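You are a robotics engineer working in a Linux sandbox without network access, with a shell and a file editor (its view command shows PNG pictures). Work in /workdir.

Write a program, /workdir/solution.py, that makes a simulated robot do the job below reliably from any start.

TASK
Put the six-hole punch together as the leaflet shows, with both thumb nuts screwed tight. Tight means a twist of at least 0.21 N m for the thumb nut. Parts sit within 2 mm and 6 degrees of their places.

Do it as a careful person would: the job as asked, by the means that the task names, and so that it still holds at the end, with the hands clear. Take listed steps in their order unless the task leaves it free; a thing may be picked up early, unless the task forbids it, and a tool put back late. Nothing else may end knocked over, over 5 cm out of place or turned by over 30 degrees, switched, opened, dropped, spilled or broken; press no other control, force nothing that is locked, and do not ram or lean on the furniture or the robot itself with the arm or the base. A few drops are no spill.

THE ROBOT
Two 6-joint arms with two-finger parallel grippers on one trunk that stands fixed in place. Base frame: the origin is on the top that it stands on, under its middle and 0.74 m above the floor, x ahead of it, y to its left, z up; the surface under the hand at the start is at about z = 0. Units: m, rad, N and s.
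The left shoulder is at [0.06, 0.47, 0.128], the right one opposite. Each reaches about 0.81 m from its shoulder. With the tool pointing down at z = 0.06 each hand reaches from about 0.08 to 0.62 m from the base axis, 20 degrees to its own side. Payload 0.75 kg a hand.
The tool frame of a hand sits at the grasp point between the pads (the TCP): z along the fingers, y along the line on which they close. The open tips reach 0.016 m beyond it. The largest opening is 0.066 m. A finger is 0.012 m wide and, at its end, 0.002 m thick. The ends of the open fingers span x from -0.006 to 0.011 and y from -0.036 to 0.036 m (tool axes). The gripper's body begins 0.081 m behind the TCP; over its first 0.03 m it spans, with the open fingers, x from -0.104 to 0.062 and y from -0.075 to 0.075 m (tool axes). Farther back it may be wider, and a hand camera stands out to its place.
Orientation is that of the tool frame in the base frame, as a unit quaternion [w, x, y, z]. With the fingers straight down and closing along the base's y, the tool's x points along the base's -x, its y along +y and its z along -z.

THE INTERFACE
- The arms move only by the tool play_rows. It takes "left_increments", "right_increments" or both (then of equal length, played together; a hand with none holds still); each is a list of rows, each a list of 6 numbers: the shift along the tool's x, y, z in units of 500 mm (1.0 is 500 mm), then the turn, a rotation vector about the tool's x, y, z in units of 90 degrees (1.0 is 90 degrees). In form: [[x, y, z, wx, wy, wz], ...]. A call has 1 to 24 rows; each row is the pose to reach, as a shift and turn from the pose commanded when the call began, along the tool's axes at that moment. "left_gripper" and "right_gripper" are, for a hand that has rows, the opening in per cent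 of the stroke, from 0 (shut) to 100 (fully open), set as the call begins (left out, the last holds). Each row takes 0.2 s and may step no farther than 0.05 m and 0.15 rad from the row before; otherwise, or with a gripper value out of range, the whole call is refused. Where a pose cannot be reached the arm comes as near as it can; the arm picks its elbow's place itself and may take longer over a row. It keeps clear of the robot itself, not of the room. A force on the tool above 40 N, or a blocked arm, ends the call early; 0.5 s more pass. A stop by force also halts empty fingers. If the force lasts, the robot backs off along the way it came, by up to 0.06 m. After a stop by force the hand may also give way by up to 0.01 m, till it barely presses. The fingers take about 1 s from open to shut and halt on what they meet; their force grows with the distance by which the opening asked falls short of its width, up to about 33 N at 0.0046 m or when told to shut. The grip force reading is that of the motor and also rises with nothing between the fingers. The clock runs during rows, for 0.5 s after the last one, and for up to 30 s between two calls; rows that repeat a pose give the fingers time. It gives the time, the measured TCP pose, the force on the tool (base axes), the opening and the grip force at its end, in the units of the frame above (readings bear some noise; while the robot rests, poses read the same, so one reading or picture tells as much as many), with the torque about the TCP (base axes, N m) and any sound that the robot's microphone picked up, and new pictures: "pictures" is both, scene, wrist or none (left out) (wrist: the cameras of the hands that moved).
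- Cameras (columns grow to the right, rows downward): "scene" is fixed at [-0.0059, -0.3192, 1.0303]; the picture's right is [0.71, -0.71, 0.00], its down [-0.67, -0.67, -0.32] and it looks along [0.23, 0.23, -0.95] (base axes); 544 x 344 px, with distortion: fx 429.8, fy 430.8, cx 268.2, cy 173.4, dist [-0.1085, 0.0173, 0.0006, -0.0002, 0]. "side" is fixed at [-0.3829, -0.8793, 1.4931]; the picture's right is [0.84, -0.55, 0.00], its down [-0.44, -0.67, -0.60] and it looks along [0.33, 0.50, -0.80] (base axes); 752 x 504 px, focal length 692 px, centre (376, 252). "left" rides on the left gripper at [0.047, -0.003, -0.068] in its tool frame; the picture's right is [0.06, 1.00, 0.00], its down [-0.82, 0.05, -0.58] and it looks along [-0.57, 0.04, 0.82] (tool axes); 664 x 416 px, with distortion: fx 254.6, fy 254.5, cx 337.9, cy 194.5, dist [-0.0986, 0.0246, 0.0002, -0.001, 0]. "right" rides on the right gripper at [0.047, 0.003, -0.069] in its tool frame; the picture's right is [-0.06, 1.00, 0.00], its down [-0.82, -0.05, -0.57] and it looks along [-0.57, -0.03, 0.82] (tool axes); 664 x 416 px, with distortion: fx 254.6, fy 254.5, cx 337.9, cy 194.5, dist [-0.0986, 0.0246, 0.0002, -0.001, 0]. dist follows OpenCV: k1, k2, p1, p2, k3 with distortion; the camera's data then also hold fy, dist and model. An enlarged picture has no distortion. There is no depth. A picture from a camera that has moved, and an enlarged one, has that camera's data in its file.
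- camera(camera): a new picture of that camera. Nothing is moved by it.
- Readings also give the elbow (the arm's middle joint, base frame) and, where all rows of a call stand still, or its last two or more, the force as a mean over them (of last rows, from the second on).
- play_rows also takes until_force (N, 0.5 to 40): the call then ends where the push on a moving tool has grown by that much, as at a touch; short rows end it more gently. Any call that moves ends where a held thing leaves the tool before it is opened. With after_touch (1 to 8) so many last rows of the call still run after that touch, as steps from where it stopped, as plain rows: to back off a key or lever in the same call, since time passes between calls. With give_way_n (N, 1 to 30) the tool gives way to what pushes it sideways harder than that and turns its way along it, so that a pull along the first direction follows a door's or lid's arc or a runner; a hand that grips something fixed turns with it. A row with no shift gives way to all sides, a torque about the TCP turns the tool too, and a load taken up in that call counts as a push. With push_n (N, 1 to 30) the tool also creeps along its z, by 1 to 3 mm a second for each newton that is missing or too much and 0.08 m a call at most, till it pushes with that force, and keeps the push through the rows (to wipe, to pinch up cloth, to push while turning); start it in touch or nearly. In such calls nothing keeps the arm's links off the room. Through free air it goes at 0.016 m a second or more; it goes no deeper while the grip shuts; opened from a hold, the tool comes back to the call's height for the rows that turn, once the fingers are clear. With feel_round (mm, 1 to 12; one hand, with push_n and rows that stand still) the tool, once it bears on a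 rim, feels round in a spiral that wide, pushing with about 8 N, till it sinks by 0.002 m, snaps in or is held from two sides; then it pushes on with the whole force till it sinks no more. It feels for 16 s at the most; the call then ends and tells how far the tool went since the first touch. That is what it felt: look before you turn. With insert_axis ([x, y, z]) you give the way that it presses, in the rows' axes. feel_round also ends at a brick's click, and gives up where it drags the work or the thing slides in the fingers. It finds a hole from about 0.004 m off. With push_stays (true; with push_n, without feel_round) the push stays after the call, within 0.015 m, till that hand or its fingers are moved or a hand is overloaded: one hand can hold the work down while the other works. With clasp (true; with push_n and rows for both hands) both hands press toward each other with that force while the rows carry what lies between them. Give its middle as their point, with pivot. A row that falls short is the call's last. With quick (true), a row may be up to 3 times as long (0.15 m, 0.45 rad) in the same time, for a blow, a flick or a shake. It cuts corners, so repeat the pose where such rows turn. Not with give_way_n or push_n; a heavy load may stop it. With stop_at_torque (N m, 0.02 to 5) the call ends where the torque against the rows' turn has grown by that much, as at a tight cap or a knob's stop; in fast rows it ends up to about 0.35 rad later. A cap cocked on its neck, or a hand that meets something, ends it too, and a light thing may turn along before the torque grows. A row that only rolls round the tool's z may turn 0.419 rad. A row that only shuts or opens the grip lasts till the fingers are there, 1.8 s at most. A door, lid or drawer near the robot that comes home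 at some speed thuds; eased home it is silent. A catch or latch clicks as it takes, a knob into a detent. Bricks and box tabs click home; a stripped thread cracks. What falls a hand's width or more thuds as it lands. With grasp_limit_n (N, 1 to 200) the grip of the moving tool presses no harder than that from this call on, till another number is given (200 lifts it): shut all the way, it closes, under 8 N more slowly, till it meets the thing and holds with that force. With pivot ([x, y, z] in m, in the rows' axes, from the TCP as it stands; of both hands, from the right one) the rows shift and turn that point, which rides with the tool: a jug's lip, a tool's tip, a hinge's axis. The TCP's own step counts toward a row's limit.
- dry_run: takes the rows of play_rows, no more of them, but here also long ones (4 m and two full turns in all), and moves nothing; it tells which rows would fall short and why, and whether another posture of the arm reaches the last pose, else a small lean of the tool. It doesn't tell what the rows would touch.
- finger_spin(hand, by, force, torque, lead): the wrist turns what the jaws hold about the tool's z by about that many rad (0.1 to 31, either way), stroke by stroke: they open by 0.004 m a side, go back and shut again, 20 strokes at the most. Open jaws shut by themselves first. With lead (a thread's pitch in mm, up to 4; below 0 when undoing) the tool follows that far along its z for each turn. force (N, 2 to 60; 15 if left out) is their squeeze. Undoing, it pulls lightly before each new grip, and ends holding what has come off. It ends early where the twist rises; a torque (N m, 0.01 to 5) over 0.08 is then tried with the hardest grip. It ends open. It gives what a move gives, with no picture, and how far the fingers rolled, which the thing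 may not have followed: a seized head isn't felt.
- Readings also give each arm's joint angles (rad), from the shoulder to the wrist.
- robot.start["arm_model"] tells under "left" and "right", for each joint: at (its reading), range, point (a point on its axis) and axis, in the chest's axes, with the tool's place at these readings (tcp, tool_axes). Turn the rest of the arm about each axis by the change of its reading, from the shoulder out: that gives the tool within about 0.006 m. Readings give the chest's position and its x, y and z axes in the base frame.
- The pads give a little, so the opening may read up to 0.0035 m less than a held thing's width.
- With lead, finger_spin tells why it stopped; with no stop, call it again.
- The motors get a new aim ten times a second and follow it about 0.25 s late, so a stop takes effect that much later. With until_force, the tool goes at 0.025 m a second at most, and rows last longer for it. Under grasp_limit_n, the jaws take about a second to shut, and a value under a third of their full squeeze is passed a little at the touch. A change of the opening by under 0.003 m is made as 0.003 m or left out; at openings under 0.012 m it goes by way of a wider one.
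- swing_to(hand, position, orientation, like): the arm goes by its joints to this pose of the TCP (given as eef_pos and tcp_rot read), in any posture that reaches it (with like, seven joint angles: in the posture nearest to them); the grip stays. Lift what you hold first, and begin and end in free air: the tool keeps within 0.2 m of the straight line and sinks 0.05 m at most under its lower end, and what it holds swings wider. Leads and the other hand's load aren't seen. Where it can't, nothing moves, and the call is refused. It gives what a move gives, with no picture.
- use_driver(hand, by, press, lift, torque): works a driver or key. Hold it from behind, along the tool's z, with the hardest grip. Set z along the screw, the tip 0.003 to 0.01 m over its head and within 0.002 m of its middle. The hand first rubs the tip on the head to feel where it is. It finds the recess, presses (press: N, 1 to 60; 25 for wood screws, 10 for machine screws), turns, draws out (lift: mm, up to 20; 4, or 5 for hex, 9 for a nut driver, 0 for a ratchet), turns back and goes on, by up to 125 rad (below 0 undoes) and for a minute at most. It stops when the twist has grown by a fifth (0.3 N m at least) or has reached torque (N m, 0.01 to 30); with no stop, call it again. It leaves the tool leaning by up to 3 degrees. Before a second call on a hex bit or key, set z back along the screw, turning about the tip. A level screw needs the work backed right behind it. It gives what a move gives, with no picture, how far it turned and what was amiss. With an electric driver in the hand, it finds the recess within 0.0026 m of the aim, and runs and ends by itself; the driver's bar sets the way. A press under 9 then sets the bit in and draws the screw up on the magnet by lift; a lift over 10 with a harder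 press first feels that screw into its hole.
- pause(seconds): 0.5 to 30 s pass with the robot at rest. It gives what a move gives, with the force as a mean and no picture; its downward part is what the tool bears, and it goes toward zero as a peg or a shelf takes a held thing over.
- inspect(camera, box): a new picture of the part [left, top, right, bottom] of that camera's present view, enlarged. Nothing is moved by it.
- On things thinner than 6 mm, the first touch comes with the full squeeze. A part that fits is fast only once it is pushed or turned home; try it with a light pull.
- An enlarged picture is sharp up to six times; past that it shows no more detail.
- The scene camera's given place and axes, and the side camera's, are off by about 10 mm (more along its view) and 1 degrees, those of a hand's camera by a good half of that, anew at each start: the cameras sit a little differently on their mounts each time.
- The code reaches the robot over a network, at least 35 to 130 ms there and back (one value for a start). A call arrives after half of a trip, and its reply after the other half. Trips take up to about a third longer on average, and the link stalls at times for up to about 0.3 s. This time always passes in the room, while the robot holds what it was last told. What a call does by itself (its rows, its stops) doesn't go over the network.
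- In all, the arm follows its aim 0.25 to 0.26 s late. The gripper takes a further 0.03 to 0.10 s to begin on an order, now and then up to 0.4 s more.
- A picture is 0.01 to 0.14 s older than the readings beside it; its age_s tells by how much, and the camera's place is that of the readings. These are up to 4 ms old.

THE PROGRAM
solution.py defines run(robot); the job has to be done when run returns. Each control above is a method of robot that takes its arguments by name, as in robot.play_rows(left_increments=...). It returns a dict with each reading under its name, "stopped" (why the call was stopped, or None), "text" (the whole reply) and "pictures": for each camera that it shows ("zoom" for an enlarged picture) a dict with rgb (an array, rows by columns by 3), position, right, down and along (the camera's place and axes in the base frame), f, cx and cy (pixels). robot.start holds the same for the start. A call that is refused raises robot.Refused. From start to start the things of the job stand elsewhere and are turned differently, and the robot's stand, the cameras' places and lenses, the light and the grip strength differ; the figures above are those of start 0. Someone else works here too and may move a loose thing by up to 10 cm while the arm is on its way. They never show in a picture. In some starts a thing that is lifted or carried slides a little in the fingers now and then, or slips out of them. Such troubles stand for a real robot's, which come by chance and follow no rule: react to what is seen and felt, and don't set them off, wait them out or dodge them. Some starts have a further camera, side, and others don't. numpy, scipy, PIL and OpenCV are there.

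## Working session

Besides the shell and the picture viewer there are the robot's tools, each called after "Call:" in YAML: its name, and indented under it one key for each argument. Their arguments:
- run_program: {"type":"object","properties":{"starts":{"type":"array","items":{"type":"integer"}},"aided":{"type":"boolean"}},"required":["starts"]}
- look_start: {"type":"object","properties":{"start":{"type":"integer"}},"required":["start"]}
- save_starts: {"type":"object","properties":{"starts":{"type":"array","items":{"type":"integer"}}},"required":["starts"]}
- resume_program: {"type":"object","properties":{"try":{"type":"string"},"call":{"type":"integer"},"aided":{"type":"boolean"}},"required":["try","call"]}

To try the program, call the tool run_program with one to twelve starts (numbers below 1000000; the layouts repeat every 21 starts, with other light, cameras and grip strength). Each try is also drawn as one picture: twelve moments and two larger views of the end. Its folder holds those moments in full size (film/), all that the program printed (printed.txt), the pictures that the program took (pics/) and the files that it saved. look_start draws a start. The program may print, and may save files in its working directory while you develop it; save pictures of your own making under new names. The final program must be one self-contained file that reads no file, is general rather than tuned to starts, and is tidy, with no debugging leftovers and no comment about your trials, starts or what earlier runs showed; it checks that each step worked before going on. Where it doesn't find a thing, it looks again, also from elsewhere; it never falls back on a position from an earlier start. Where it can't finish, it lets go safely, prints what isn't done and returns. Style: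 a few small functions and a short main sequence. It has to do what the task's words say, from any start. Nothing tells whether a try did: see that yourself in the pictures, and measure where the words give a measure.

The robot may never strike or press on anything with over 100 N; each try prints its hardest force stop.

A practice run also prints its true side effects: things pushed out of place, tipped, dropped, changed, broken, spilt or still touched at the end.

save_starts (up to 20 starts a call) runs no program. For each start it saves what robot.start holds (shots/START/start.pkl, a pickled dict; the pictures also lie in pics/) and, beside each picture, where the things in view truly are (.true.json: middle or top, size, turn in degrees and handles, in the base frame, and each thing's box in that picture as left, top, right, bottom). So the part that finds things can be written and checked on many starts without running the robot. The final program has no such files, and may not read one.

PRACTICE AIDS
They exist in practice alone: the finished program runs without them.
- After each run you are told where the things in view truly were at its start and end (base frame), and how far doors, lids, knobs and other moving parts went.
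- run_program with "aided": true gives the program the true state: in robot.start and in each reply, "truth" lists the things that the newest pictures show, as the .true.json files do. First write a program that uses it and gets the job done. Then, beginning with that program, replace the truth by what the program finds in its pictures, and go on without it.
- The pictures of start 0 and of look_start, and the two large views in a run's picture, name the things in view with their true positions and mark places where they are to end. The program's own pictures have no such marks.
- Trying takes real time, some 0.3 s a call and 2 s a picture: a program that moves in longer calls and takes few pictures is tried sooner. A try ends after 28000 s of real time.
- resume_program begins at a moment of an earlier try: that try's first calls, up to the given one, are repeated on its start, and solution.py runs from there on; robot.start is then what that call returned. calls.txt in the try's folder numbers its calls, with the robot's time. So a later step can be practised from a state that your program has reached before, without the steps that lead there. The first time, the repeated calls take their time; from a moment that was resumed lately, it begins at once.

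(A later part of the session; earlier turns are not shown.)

View /workdir/v/grid0.png

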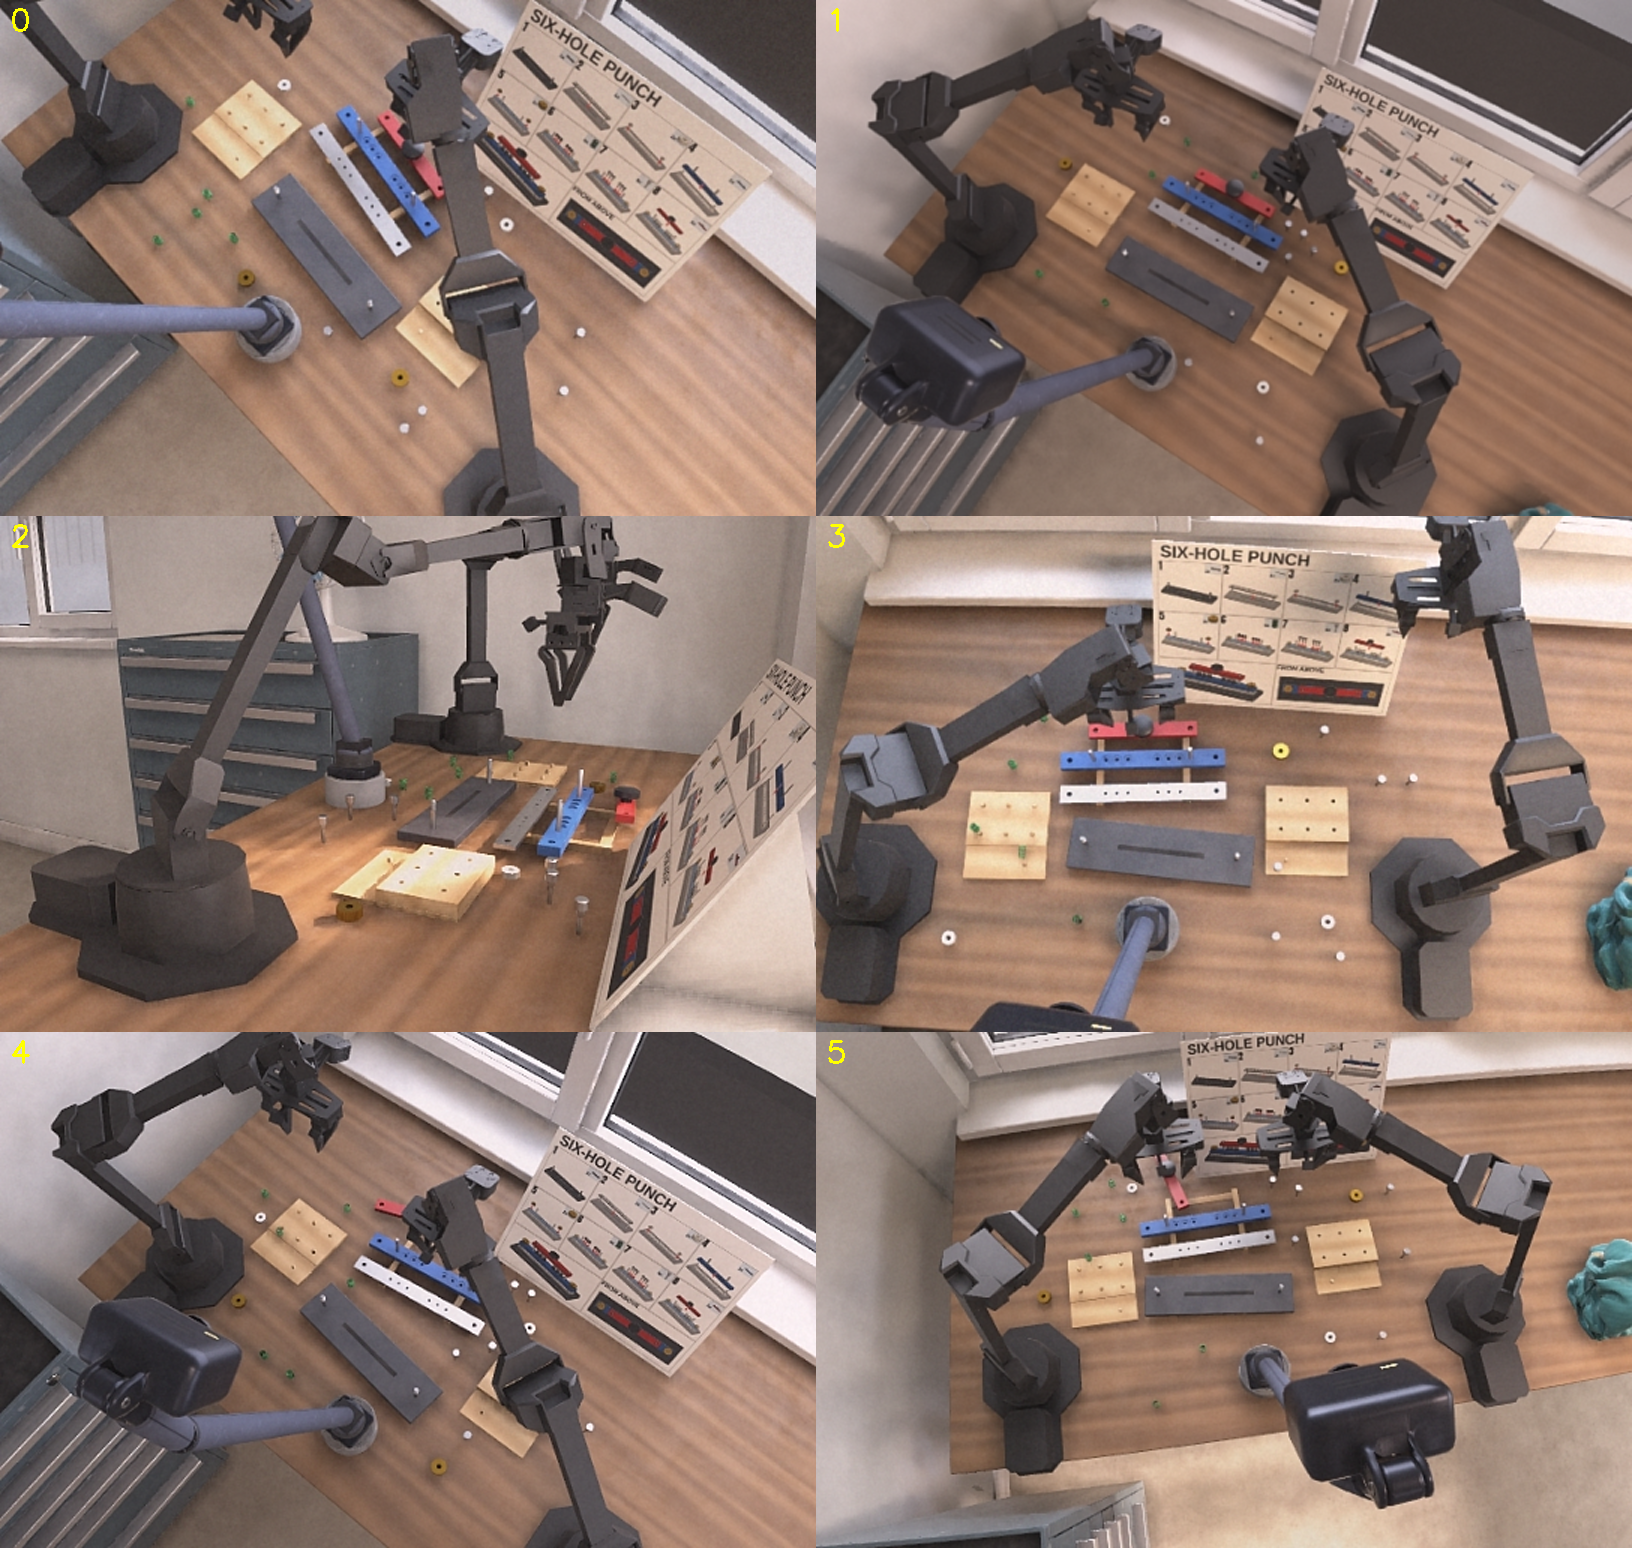

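View /workdir/v/grid6.png

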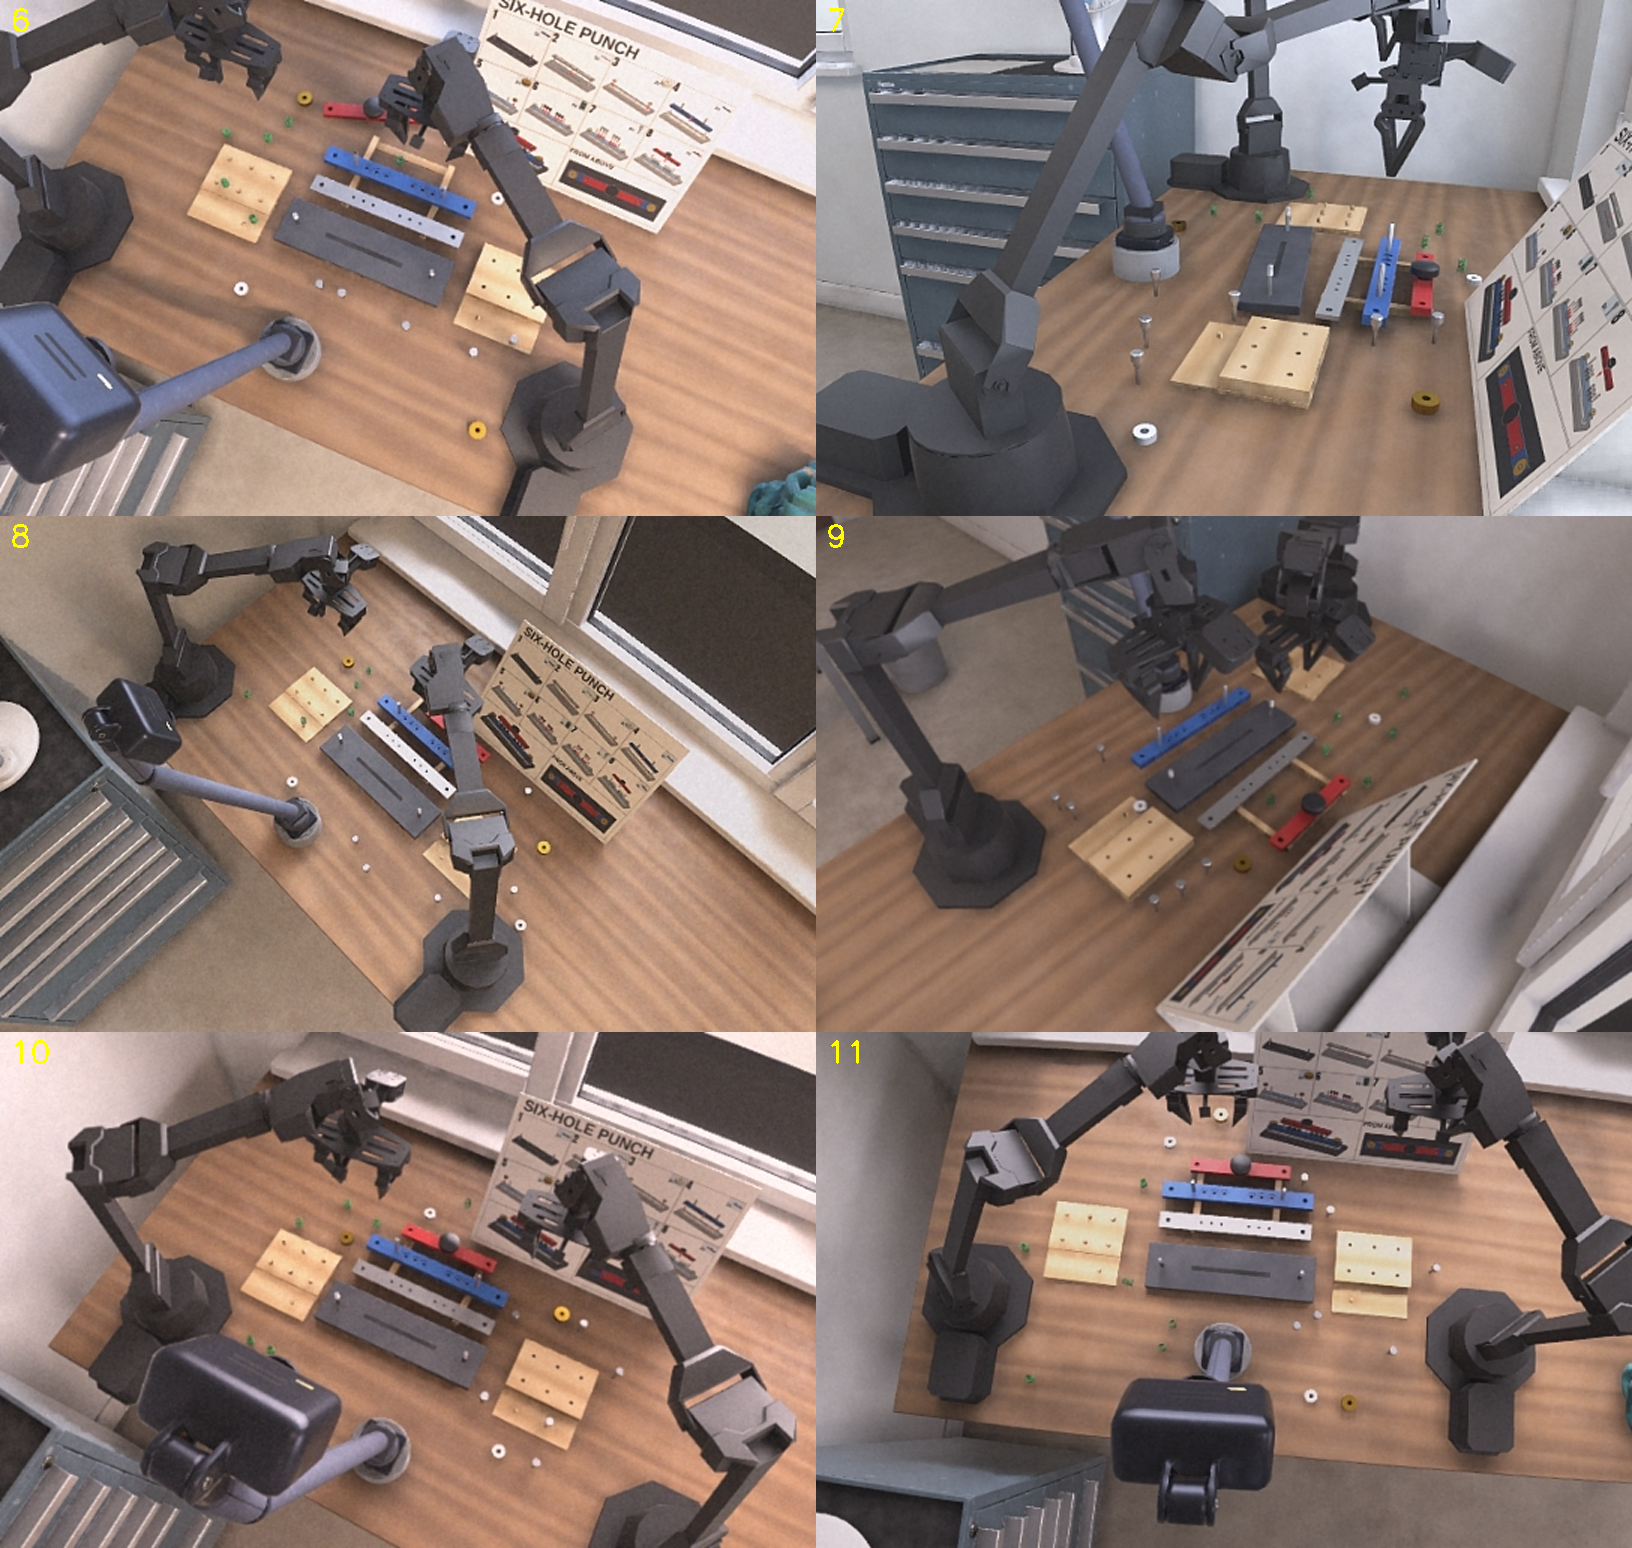

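View /workdir/v/grid12.png

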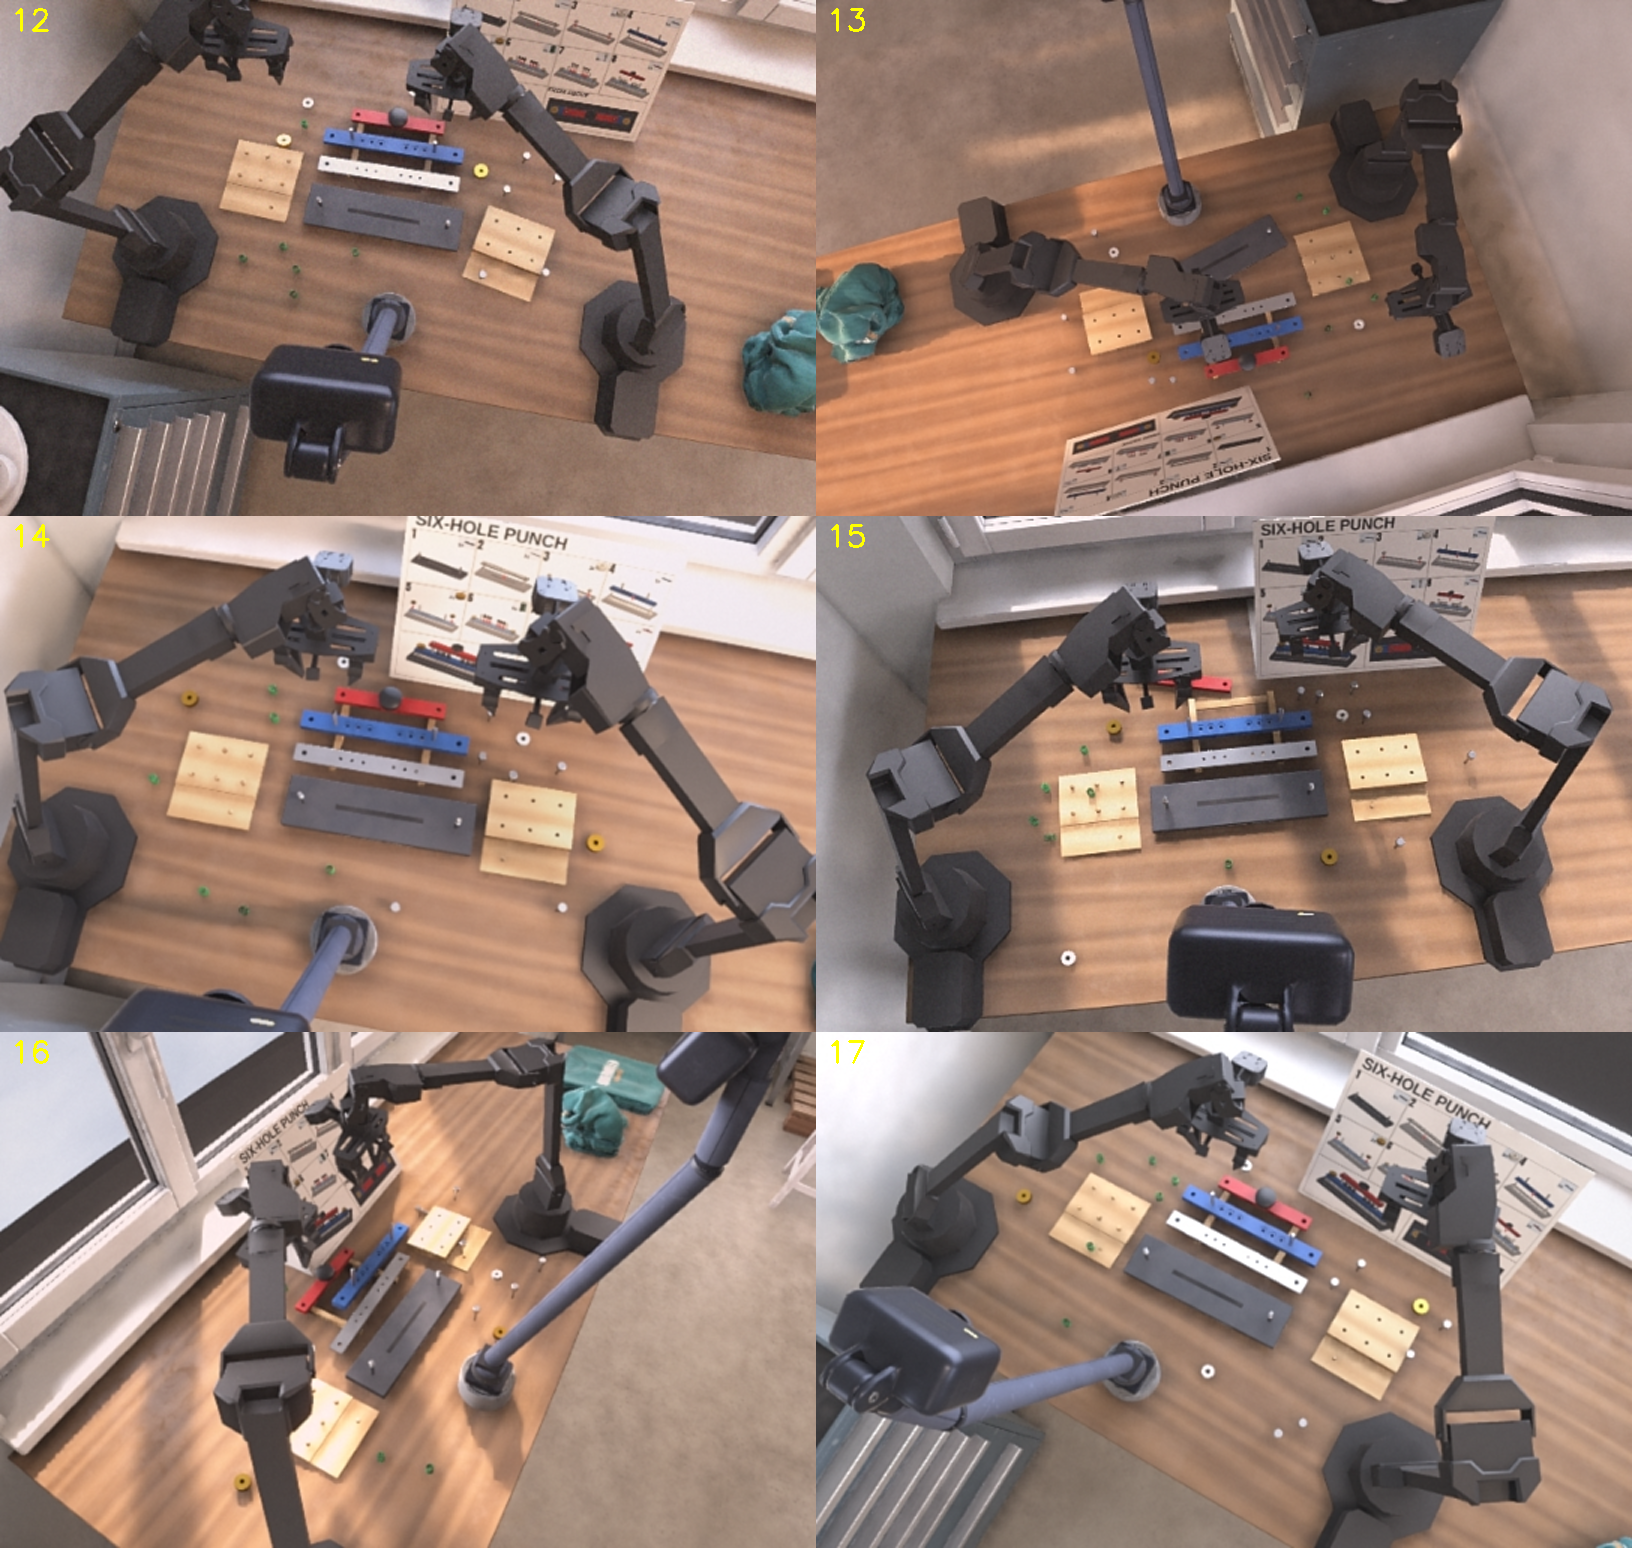

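```bash
cd /workdir; python3 -c "
import json,pickle,glob
for s in range(20):
    th={}
    for f in glob.glob(f'shots/{s}/pics/*.true.json'):
        for t in json.load(open(f))['things']:
            th[(t['name'],tuple(t['centre']))]=t
    st=pickle.load(open(f'shots/{s}/start.pkl','rb'))
    m=st['arm_model']
    print(s,list(st['pictures']),m['left']['point'][1],m['right']['point'][1],st['chest position'],st['pictures']['scene']['rgb'].shape,st['pictures']['left']['rgb'].shape,st['pictures']['left']['f'])
    by={}
    for (n,c),t in sorted(th.items()):
        by.setdefault(n,[]).append(t)
    for n,l in by.items():
        if len(l)==1 and n.split()[-1] in('foot','plate','bar'): print('   ',n,l[0]['centre'],l[0]['yaw'],l[0]['size'] if s<3 else '',end=';')
    print()
    for n,l in by.items():
        if n.split()[-1] not in('foot','plate','bar'): print('   ',n,len(l),' '.join('(%d,%d,%d%s)'%(*[1000*x for x in t['centre']],'' if not t['tilt'] else ' T%d'%t['tilt']) for t in l), l[0]['size'] if s<3 else '')
"
```

```text
0 ['scene', 'right', 'left', 'side'] [0.06, 0.47, 0.0] [0.06, -0.47, 0.0] [-0.0, -0.0001, 0.1281] (344, 544, 3) (416, 664, 3) 254.6
    die plate [0.276, 0.075, 0.015] -102.0 [0.284, 0.03, 0.006];    guide bar [0.333, 0.063, 0.042] -102.0 [0.284, 0.03, 0.059];    press bar [0.387, 0.051, 0.03] -102.0 [0.19, 0.04, 0.035];    punch foot [0.154, 0.032, 0.029] 83.0 [0.31, 0.086, 0.058];
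    punch pin 5 (64,-74,20) (78,-265,20) (249,-400,20) (337,-361,20) (418,-96,20) [0.014, 0.014, 0.04]
    punch spring 6 (-30,256,10) (50,246,10) (65,163,10) (86,260,10) (184,429,10) (488,78,10) [0.013, 0.013, 0.02]
    spacer collar 1 (330,328,4) [0.022, 0.022, 0.008]
1 ['scene', 'right', 'left', 'side'] [0.06, 0.47, 0.0] [0.06, -0.47, 0.0] [-0.0, -0.0002, 0.1281] (344, 544, 3) (416, 664, 3) 254.6
    die plate [0.288, 0.05, 0.015] -90.0 [0.284, 0.03, 0.006];    guide bar [0.346, 0.05, 0.042] -90.0 [0.284, 0.03, 0.059];    press bar [0.401, 0.05, 0.03] -90.0 [0.19, 0.04, 0.035];    punch foot [0.16, 0.04, 0.029] 91.0 [0.31, 0.086, 0.058];
    punch pin 5 (-14,-253,20) (39,-64,20) (326,-122,20) (387,-125,20) (389,-87,20) [0.014, 0.014, 0.04]
    punch spring 6 (33,307,10) (56,150,10) (350,233,10) (460,211,10) (466,36,10) (527,27,10) [0.013, 0.013, 0.02]
    spacer collar 1 (484,289,4) [0.022, 0.022, 0.008]
2 ['scene', 'right', 'left', 'side'] [0.06, 0.47, 0.0] [0.06, -0.47, 0.0] [-0.0, -0.0, 0.1279] (344, 544, 3) (416, 664, 3) 254.6
    die plate [0.295, 0.001, 0.015] -91.0 [0.284, 0.03, 0.006];    guide bar [0.353, 0.0, 0.042] -91.0 [0.284, 0.03, 0.059];    press bar [0.426, 0.101, 0.027] 94.0 [0.19, 0.04, 0.035];    punch foot [0.188, 0.01, 0.029] -92.0 [0.31, 0.086, 0.058];
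    punch pin 5 (42,-94,20) (53,-192,20) (368,-214,20) (375,-249,20) (416,-304,20) [0.014, 0.014, 0.04]
    punch spring 6 (51,84,10) (78,270,10) (110,56,10) (117,193,10) (170,369,10) (388,284,10) [0.013, 0.013, 0.02]
    spacer collar 1 (9,101,4) [0.022, 0.022, 0.008]
3 ['scene', 'right', 'left', 'side'] [0.06, 0.47, 0.0] [0.06, -0.47, 0.0] [-0.0, 0.0, 0.128] (344, 544, 3) (416, 664, 3) 254.6
    die plate [0.228, 0.021, 0.015] -87.0 ;    guide bar [0.286, 0.024, 0.042] -87.0 ;    press bar [0.341, 0.026, 0.03] -87.0 ;    punch foot [0.128, -0.015, 0.029] -95.0 ;
    punch pin 5 (-37,-307,20) (-8,-205,20) (103,-207,26) (257,-387,20) (260,-442,20) 
    punch spring 6 (13,117,10) (121,220,12 T90) (159,303,20) (275,254,10) (364,208,10) (443,73,10) 
    spacer collar 1 (-25,330,4) 
4 ['scene', 'right', 'left', 'side'] [0.06, 0.47, 0.0] [0.06, -0.47, 0.0] [0.0001, -0.0001, 0.1281] (344, 544, 3) (416, 664, 3) 254.6
    die plate [0.282, 0.059, 0.015] -83.0 ;    guide bar [0.34, 0.066, 0.042] -83.0 ;    press bar [0.431, 0.17, 0.018] -71.0 ;    punch foot [0.135, 0.064, 0.029] 82.0 ;
    punch pin 5 (113,-179,20) (256,-344,20) (276,-119,20) (406,-83,20) (411,-119,20) 
    punch spring 6 (4,217,10) (7,151,10) (218,371,20) (222,183,10) (272,467,10) (352,301,10) 
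    spacer collar 1 (223,435,4) 
5 ['scene', 'right', 'left', 'side'] [0.06, 0.47, 0.0] [0.06, -0.47, 0.0] [0.0, 0.0001, 0.128] (344, 544, 3) (416, 664, 3) 254.6
    die plate [0.282, 0.072, 0.015] -89.0 ;    guide bar [0.34, 0.073, 0.042] -89.0 ;    press bar [0.474, 0.142, 0.02] 16.0 ;    punch foot [0.174, 0.066, 0.029] -97.0 ;
    punch pin 5 (35,-247,20) (204,-340,20) (263,-108,20) (381,-138,20) (409,-86,20) 
    punch spring 6 (-33,220,10) (65,114,10) (291,332,20) (377,252,10) (405,357,10) (466,271,10) 
    spacer collar 1 (450,227,4) 
6 ['scene', 'right', 'left', 'side'] [0.06, 0.47, 0.0] [0.06, -0.47, 0.0] [0.0, 0.0, 0.128] (344, 544, 3) (416, 664, 3) 254.6
    die plate [0.288, -0.05, 0.015] -90.0 ;    guide bar [0.346, -0.05, 0.042] -90.0 ;    press bar [0.462, 0.05, 0.018] -72.0 ;    punch foot [0.206, -0.042, 0.029] -90.0 ;
    punch pin 5 (109,-161,20) (117,-2,20) (118,-42,20) (156,-333,26) (354,-416,20) 
    punch spring 6 (182,160,16) (223,237,20) (315,285,10) (337,210,10) (382,189,10) (389,-33,10) 
    spacer collar 1 (62,125,4) 
7 ['scene', 'right', 'left', 'side'] [0.06, 0.47, 0.0] [0.06, -0.47, 0.0] [0.0, 0.0001, 0.1279] (344, 544, 3) (416, 664, 3) 254.6
    die plate [0.289, 0.04, 0.015] -91.0 ;    guide bar [0.347, 0.039, 0.042] -91.0 ;    press bar [0.402, 0.038, 0.03] -91.0 ;    punch foot [0.19, 0.064, 0.029] -84.0 ;
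    punch pin 5 (91,-216,20) (113,-289,20) (172,-120,20) (348,-131,20) (419,-103,20) 
    punch spring 6 (23,267,10) (111,257,10) (177,434,10) (405,225,10) (429,299,10) (460,138,10) 
    spacer collar 1 (477,100,4) 
8 ['scene', 'right', 'left', 'side'] [0.06, 0.47, 0.0] [0.06, -0.47, 0.0] [-0.0, -0.0001, 0.1279] (344, 544, 3) (416, 664, 3) 254.6
    die plate [0.288, -0.05, 0.015] -90.0 ;    guide bar [0.346, -0.05, 0.042] -90.0 ;    press bar [0.404, -0.096, 0.028] 89.0 ;    punch foot [0.2, -0.05, 0.029] -90.0 ;
    punch pin 5 (34,-182,20) (62,-120,20) (219,-434,20) (331,-301,20) (405,-310,20) 
    punch spring 6 (129,338,10) (177,183,16) (273,121,10) (334,166,10) (382,175,10) (517,-12,10) 
    spacer collar 1 (57,89,4) 
9 ['scene', 'right', 'left', 'side'] [0.06, 0.47, 0.0] [0.06, -0.47, 0.0] [-0.0001, -0.0, 0.1278] (344, 544, 3) (416, 664, 3) 254.6
    die plate [0.29, -0.043, 0.015] -90.0 ;    guide bar [0.106, -0.027, 0.03] 87.0 ;    press bar [0.403, -0.042, 0.03] -90.0 ;    punch foot [0.199, -0.039, 0.029] -92.0 ;
    punch pin 5 (48,-204,20) (83,-327,20) (118,-320,20) (354,-293,20) (355,-241,20) 
    punch spring 6 (294,180,10) (331,94,10) (334,-66,10) (352,339,10) (399,218,10) (431,83,10) 
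    spacer collar 1 (349,234,4) 
10 ['scene', 'right', 'left', 'side'] [0.06, 0.47, 0.0] [0.06, -0.47, 0.0] [0.0, 0.0001, 0.1281] (344, 544, 3) (416, 664, 3) 254.6
    die plate [0.287, 0.064, 0.015] -90.0 ;    guide bar [0.345, 0.064, 0.042] -90.0 ;    press bar [0.4, 0.064, 0.03] -90.0 ;    punch foot [0.205, 0.068, 0.029] -89.0 ;
    punch pin 5 (95,-237,20) (166,-231,26) (305,-309,20) (321,-105,20) (361,-222,20) 
    punch spring 6 (68,303,10) (69,260,10) (323,355,10) (392,215,10) (404,290,10) (517,75,10) 
    spacer collar 1 (463,133,4) 
11 ['scene', 'right', 'left', 'side'] [0.06, 0.47, 0.0] [0.06, -0.47, 0.0] [0.0001, 0.0002, 0.128] (344, 544, 3) (416, 664, 3) 254.6
    die plate [0.238, 0.0, 0.015] -90.0 ;    guide bar [0.296, 0.0, 0.042] -90.0 ;    press bar [0.351, 0.0, 0.03] -90.0 ;    punch foot [0.15, 0.0, 0.029] -90.0 ;
    punch pin 6 (29,-299,20) (58,-126,20) (81,-161,20) (188,-372,20) (279,-173,20) (338,-121,20) 
    punch spring 5 (-80,343,10) (1,110,10) (115,189,6 T90) (162,392,10) (309,183,10) 
    spacer collar 1 (401,143,4) 
12 ['scene', 'right', 'left', 'side'] [0.06, 0.47, 0.0] [0.06, -0.47, 0.0] [0.0, -0.0001, 0.1279] (344, 544, 3) (416, 664, 3) 254.6
    die plate [0.289, 0.057, 0.015] -89.0 ;    guide bar [0.347, 0.058, 0.042] -89.0 ;    press bar [0.402, 0.059, 0.03] -89.0 ;    punch foot [0.2, 0.05, 0.029] -90.0 ;
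    punch pin 5 (115,-158,26) (143,-276,20) (260,-349,20) (292,-179,20) (337,-275,20) 
    punch spring 6 (17,191,10) (66,197,10) (67,306,10) (105,233,10) (119,90,10) (366,250,10) 
    spacer collar 1 (416,254,4) 
13 ['scene', 'right', 'left', 'side'] [0.06, 0.47, 0.0] [0.06, -0.47, 0.0] [0.0001, 0.0, 0.128] (344, 544, 3) (416, 664, 3) 254.6
    die plate [0.288, 0.053, 0.015] -91.0 ;    guide bar [0.346, 0.052, 0.042] -91.0 ;    press bar [0.401, 0.051, 0.03] -91.0 ;    punch foot [0.158, 0.058, 0.029] 104.0 ;
    punch pin 5 (21,-210,20) (92,-230,20) (198,-319,20) (318,-327,20) (396,-116,20) 
    punch spring 6 (56,281,10) (107,333,10) (286,328,20) (337,375,10) (376,250,10) (505,163,10) 
    spacer collar 1 (386,322,4) 
14 ['scene', 'right', 'left', 'side'] [0.06, 0.47, 0.0] [0.06, -0.47, 0.0] [0.0, 0.0001, 0.128] (344, 544, 3) (416, 664, 3) 254.6
    die plate [0.288, 0.0, 0.015] -90.0 ;    guide bar [0.346, 0.0, 0.042] -90.0 ;    press bar [0.401, 0.0, 0.03] -90.0 ;    punch foot [0.206, -0.017, 0.029] -90.0 ;
    punch pin 6 (61,-68,20) (103,-321,20) (303,-220,20) (326,-167,20) (332,-298,20) (408,-172,20) 
    punch spring 5 (17,164,10) (35,234,10) (201,367,10) (344,192,10) (395,207,10) 
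    spacer collar 1 (472,97,4) 
15 ['scene', 'right', 'left', 'side'] [0.06, 0.47, 0.0] [0.06, -0.47, 0.0] [-0.0001, 0.0001, 0.128] (344, 544, 3) (416, 664, 3) 254.6
    die plate [0.288, -0.05, 0.015] -90.0 ;    guide bar [0.346, -0.05, 0.042] -90.0 ;    press bar [0.461, 0.039, 0.018] -104.0 ;    punch foot [0.204, -0.04, 0.029] -90.0 ;
    punch pin 6 (92,-303,20) (235,-466,20) (337,-292,20) (388,-213,20) (398,-179,20) (399,-281,20) 
    punch spring 5 (174,297,6 T90) (206,326,10) (244,219,20) (267,303,10) (334,232,10) 
    spacer collar 1 (-36,270,4) 
16 ['scene', 'right', 'left', 'side'] [0.06, 0.47, 0.0] [0.06, -0.47, 0.0] [-0.0, 0.0001, 0.1279] (344, 544, 3) (416, 664, 3) 254.6
    die plate [0.282, -0.066, 0.015] -89.0 ;    guide bar [0.33, -0.154, 0.041] 91.0 ;    press bar [0.395, -0.065, 0.03] -89.0 ;    punch foot [0.187, -0.042, 0.029] -92.0 ;
    punch pin 5 (7,-322,20) (34,-224,20) (177,-280,26) (270,-444,20) (318,-365,5 T82) 
    punch spring 6 (18,193,10) (99,214,10) (345,179,10) (434,154,10) (446,58,10) (463,-7,10) 
    spacer collar 1 (332,92,4) 
17 ['scene', 'right', 'left', 'side'] [0.06, 0.47, 0.0] [0.06, -0.47, 0.0] [-0.0001, -0.0002, 0.1281] (344, 544, 3) (416, 664, 3) 254.6
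    die plate [0.288, -0.05, 0.015] -90.0 ;    guide bar [0.346, -0.05, 0.042] -90.0 ;    press bar [0.401, -0.05, 0.03] -90.0 ;    punch foot [0.198, -0.04, 0.029] -88.0 ;
    punch pin 5 (66,-301,20) (263,-411,20) (316,-237,20) (345,-447,20) (372,-263,20) 
    punch spring 6 (18,151,10) (162,191,16) (315,134,10) (330,280,10) (360,125,10) (376,188,10) 
    spacer collar 1 (459,22,4) 
18 ['scene', 'right', 'left', 'side'] [0.06, 0.47, 0.0] [0.06, -0.47, 0.0] [-0.0001, 0.0002, 0.1281] (344, 544, 3) (416, 664, 3) 254.6
    die plate [0.288, 0.05, 0.015] -90.0 ;    guide bar [0.346, 0.05, 0.042] -90.0 ;    press bar [0.401, 0.05, 0.03] -90.0 ;    punch foot [0.201, 0.065, 0.029] -89.0 ;
    punch pin 5 (56,-275,20) (71,-63,20) (317,-317,20) (353,-194,20) (364,-255,20) 
    punch spring 6 (10,259,10) (80,295,10) (81,349,10) (106,30,10) (114,146,10) (461,179,10) 
    spacer collar 1 (382,282,4) 
19 ['scene', 'right', 'left', 'side'] [0.06, 0.47, 0.0] [0.06, -0.47, 0.0] [-0.0001, 0.0, 0.128] (344, 544, 3) (416, 664, 3) 254.6
    die plate [0.288, -0.05, 0.015] -90.0 ;    guide bar [0.346, -0.05, 0.042] -90.0 ;    press bar [0.401, -0.05, 0.03] -90.0 ;    punch foot [0.209, -0.054, 0.029] -91.0 ;
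    punch pin 5 (22,-179,20) (259,-450,20) (310,-450,20) (321,-333,20) (339,-218,20) 
    punch spring 6 (111,356,10) (122,-3,10) (137,202,16) (204,343,10) (295,127,6 T90) (413,161,10) 
    spacer collar 1 (359,186,4) 
```

```bash
cd /workdir; cat > solution.py <<'EOF'
import numpy as np
def run(robot):
    print([a for a in dir(robot) if not a.startswith('__')])
    r = robot.inspect(camera='scene', box=[335, 10, 470, 135])
    print({k:(v if k!='pictures' else {c:{a:(b if a!='rgb' else b.shape) for a,b in p.items()} for c,p in v.items()}) for k,v in r.items()})
    for box in ([220,10,310,80],[300,10,390,80],[220,65,310,135],[300,65,390,135]):
        r = robot.inspect(camera='scene', box=box)
        print(r['pictures']['zoom']['rgb'].shape, r['pictures']['zoom']['f'])
    r = robot.inspect(camera='right', box=[0,0,664,416])
    print(r['pictures']['zoom']['rgb'].shape, r['pictures']['zoom']['f'])
    r = robot.inspect(camera='left', box=[250,0,400,100])
    print(r['pictures']['zoom']['rgb'].shape, r['pictures']['zoom']['f'])
    print(r['text'])
EOF
```

```text
(no output)
```

Call:
run_program:
  starts: [3]
  aided: true

```text
start 3: the program ran to its end; ended at 1 s after 7 calls; force stops 0; side effects: none; picture: runs/002_start3/film.png
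truly, at the start (base frame, m): punch foot middle [0.128, -0.015, 0.029], turned -95.0 degrees; die plate middle [0.228, 0.021, 0.015], turned -87.0 degrees; guide bar middle [0.286, 0.024, 0.042], turned -87.0 degrees; press bar middle [0.341, 0.026, 0.03], turned -87.0 degrees; punch spring middle [0.443, 0.073, 0.01], turned -12.0 degrees; punch spring middle [0.159, 0.303, 0.02], turned -12.0 degrees; punch spring middle [0.364, 0.208, 0.01], turned -101.0 degrees; punch spring middle [0.275, 0.254, 0.01], turned -28.0 degrees; punch spring middle [0.013, 0.117, 0.01], turned 157.0 degrees; punch spring middle [0.121, 0.22, 0.012], turned -89.0 degrees; spacer collar middle [-0.025, 0.33, 0.004], turned 152.0 degrees; punch pin middle [-0.008, -0.205, 0.02], turned 147.0 degrees; punch pin middle [0.26, -0.442, 0.02], turned -140.0 degrees; punch pin middle [0.257, -0.387, 0.02], turned -149.0 degrees; punch pin middle [0.103, -0.207, 0.026], turned -102.0 degrees; punch pin middle [-0.037, -0.307, 0.02], turned 23.0 degrees
truly, at the end (base frame, m): punch foot middle [0.128, -0.015, 0.029], turned -95.0 degrees; die plate middle [0.228, 0.021, 0.015], turned -87.0 degrees; guide bar middle [0.286, 0.024, 0.042], turned -87.0 degrees; press bar middle [0.341, 0.026, 0.03], turned -87.0 degrees; punch spring middle [0.443, 0.073, 0.01], turned -12.0 degrees; punch spring middle [0.159, 0.303, 0.02], turned -12.0 degrees; punch spring middle [0.364, 0.208, 0.01], turned -101.0 degrees; punch spring middle [0.275, 0.254, 0.01], turned -28.0 degrees; punch spring middle [0.013, 0.117, 0.01], turned 157.0 degrees; punch spring middle [0.121, 0.22, 0.012], turned -89.0 degrees; spacer collar middle [-0.025, 0.33, 0.004], turned 152.0 degrees; punch pin middle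 [-0.008, -0.205, 0.02], turned 147.0 degrees; punch pin middle [0.26, -0.442, 0.02], turned -140.0 degrees; punch pin middle [0.257, -0.387, 0.02], turned -149.0 degrees; punch pin middle [0.103, -0.207, 0.026], turned -102.0 degrees; punch pin middle [-0.037, -0.307, 0.02], turned 23.0 degrees
: [0.284, 0.03, 0.006], 'yaw': -87.0, 'tilt': 0, 'foot_top_z': [0.012, 0.018]}, {'name': 'guide bar', 'centre': [0.286, 0.024, 0.042], 'size': [0.284, 0.03, 0.059], 'yaw': -87.0, 'tilt': 0, 'foot_top_z': [0.012, 0.071]}, {'name': 'press bar', 'centre': [0.341, 0.026, 0.03], 'size': [0.19, 0.04, 0.035], 'yaw': -87.0, 'tilt': 0, 'foot_top_z': [0.012, 0.047]}, {'name': 'punch spring', 'centre': [0.443, 0.073, 0.01], 'size': [0.013, 0.013, 0.02], 'yaw': -12.0, 'tilt': 0, 'foot_top_z': [0.0, 0.02]}, {'name': 'punch spring', 'centre': [0.159, 0.303, 0.02], 'size': [0.013, 0.013, 0.02], 'yaw': -12.0, 'tilt': 0, 'foot_top_z': [0.01, 0.03]}, {'name': 'punch spring', 'centre': [0.364, 0.208, 0.01], 'size': [0.013, 0.013, 0.02], 'yaw': -101.0, 'tilt': 0, 'foot_top_z': [0.0, 0.02]}, {'name': 'punch spring', 'centre': [0.275, 0.254, 0.01], 'size': [0.013, 0.013, 0.02], 'yaw': -28.0, 'tilt': 0, 'foot_top_z': [0.0, 0.02]}, {'name': 'punch spring', 'centre': [0.013, 0.117, 0.01], 'size': [0.013, 0.013, 0.02], 'yaw': 157.0, 'tilt': 0, 'foot_top_z': [0.0, 0.02]}, {'name': 'punch spring', 'centre': [0.121, 0.22, 0.012], 'size': [0.013, 0.013, 0.02], 'yaw': -89.0, 'tilt': 90, 'foot_top_z': [0.004, 0.02]}, {'name': 'spacer collar', 'centre': [-0.025, 0.33, 0.004], 'size': [0.022, 0.022, 0.008], 'yaw': 152.0, 'tilt': 0, 'foot_top_z': [0.0, 0.008]}, {'name': 'punch pin', 'centre': [-0.008, -0.205, 0.02], 'size': [0.014, 0.014, 0.04], 'yaw': 147.0, 'tilt': 0, 'foot_top_z': [0.0, 0.04]}, {'name': 'punch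 pin', 'centre': [0.26, -0.442, 0.02], 'size': [0.014, 0.014, 0.04], 'yaw': -140.0, 'tilt': 0, 'foot_top_z': [0.0, 0.04]}, {'name': 'punch pin', 'centre': [0.257, -0.387, 0.02], 'size': [0.014, 0.014, 0.04], 'yaw': -149.0, 'tilt': 0, 'foot_top_z': [0.0, 0.04]}, {'name': 'punch pin', 'centre': [0.103, -0.207, 0.026], 'size': [0.014, 0.014, 0.04], 'yaw': -102.0, 'tilt': 0, 'foot_top_z': [0.006, 0.046]}, {'name': 'punch pin', 'centre': [-0.037, -0.307, 0.02], 'size': [0.014, 0.014, 0.04], 'yaw': 23.0, 'tilt': 0, 'foot_top_z': [0.0, 0.04]}], 'pictures': {'zoom': {'position': array([-0.0657, -0.0978,  1.1039]), 'right': array([ 0.028 , -0.9996,  0.    ]), 'down': array([-0.9585, -0.0269, -0.2838]), 'along': array([ 0.2837,  0.0079, -0.9589]), 'f': 1128.5, 'cx': -92.4, 'cy': 446.5, 'age_s': 0.119, 'rgb': (346, 544, 3)}}}
(346, 544, 3) 2054.6
(346, 544, 3) 2020.3
(346, 544, 3) 2100.4
(346, 544, 3) 2074.7
(415, 664, 3) 229.5
(415, 664, 3) 945.2
3.71 times; it has an f, cx and cy of its own
```

```bash
cd /workdir; ls -R runs/002_start3; cat runs/002_start3/calls.txt; head -c 600 runs/002_start3/printed.txt; python3 -c "
import cv2,glob,numpy as np
fs=sorted(glob.glob('runs/002_start3/pics/*zoom*.png'));print(fs)
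ims=[cv2.resize(cv2.imread(f),None,fx=1.5,fy=1.5,interpolation=cv2.INTER_CUBIC) for f in fs[1:5]]
cv2.imwrite('v/a.png',np.vstack([np.hstack(ims[:2]),np.hstack(ims[2:])]))
"
```

```text
runs/002_start3:
calls.txt
film
film.png
pics
printed.txt
solution.py

runs/002_start3/film:
00_0s.png
01_0s.png
02_0s.png
03_0s.png
04_0s.png
05_0s.png
06_1s.png
07_1s.png
08_1s.png
09_1s.png
10_1s.png
11_1s.png

runs/002_start3/pics:
000_left.json
000_left.png
000_right.json
000_right.png
000_scene.json
000_scene.png
000_side.json
000_side.png
001_zoom.json
001_zoom.png
002_zoom.json
002_zoom.png
003_zoom.json
003_zoom.png
004_zoom.json
004_zoom.png
005_zoom.json
005_zoom.png
006_zoom.json
006_zoom.png
007_zoom.json
007_zoom.png
1 0.1 s inspect
2 0.2 s inspect
3 0.3 s inspect
4 0.4 s inspect
5 0.5 s inspect
6 0.6 s inspect
7 0.7 s inspect
['Refused', '_answer', '_n', 'start']
{'stopped': None, 'text': '2.63 times; it has an f, cx and cy of its own', '2.63 times; it has an f, cx and cy of its own': '', 'truth': [{'name': 'punch foot', 'centre': [0.128, -0.015, 0.029], 'size': [0.31, 0.086, 0.058], 'yaw': -95.0, 'tilt': 0, 'foot_top_z': [0.0, 0.058]}, {'name': 'die plate', 'centre': [0.228, 0.021, 0.015], 'size': [0.284, 0.03, 0.006], 'yaw': -87.0, 'tilt': 0, 'foot_top_z': [0.012, 0.018]}, {'name': 'guide bar', 'centre': [0.286, 0.024, 0.042], 'size': [0.284, 0.03, 0.059], 'yaw': -87.0, 'tilt': 0, 'foot_top_z': [0.012, 0.071]}, {['runs/002_start3/pics/001_zoom.png', 'runs/002_start3/pics/002_zoom.png', 'runs/002_start3/pics/003_zoom.png', 'runs/002_start3/pics/004_zoom.png', 'runs/002_start3/pics/005_zoom.png', 'runs/002_start3/pics/006_zoom.png', 'runs/002_start3/pics/007_zoom.png']
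```

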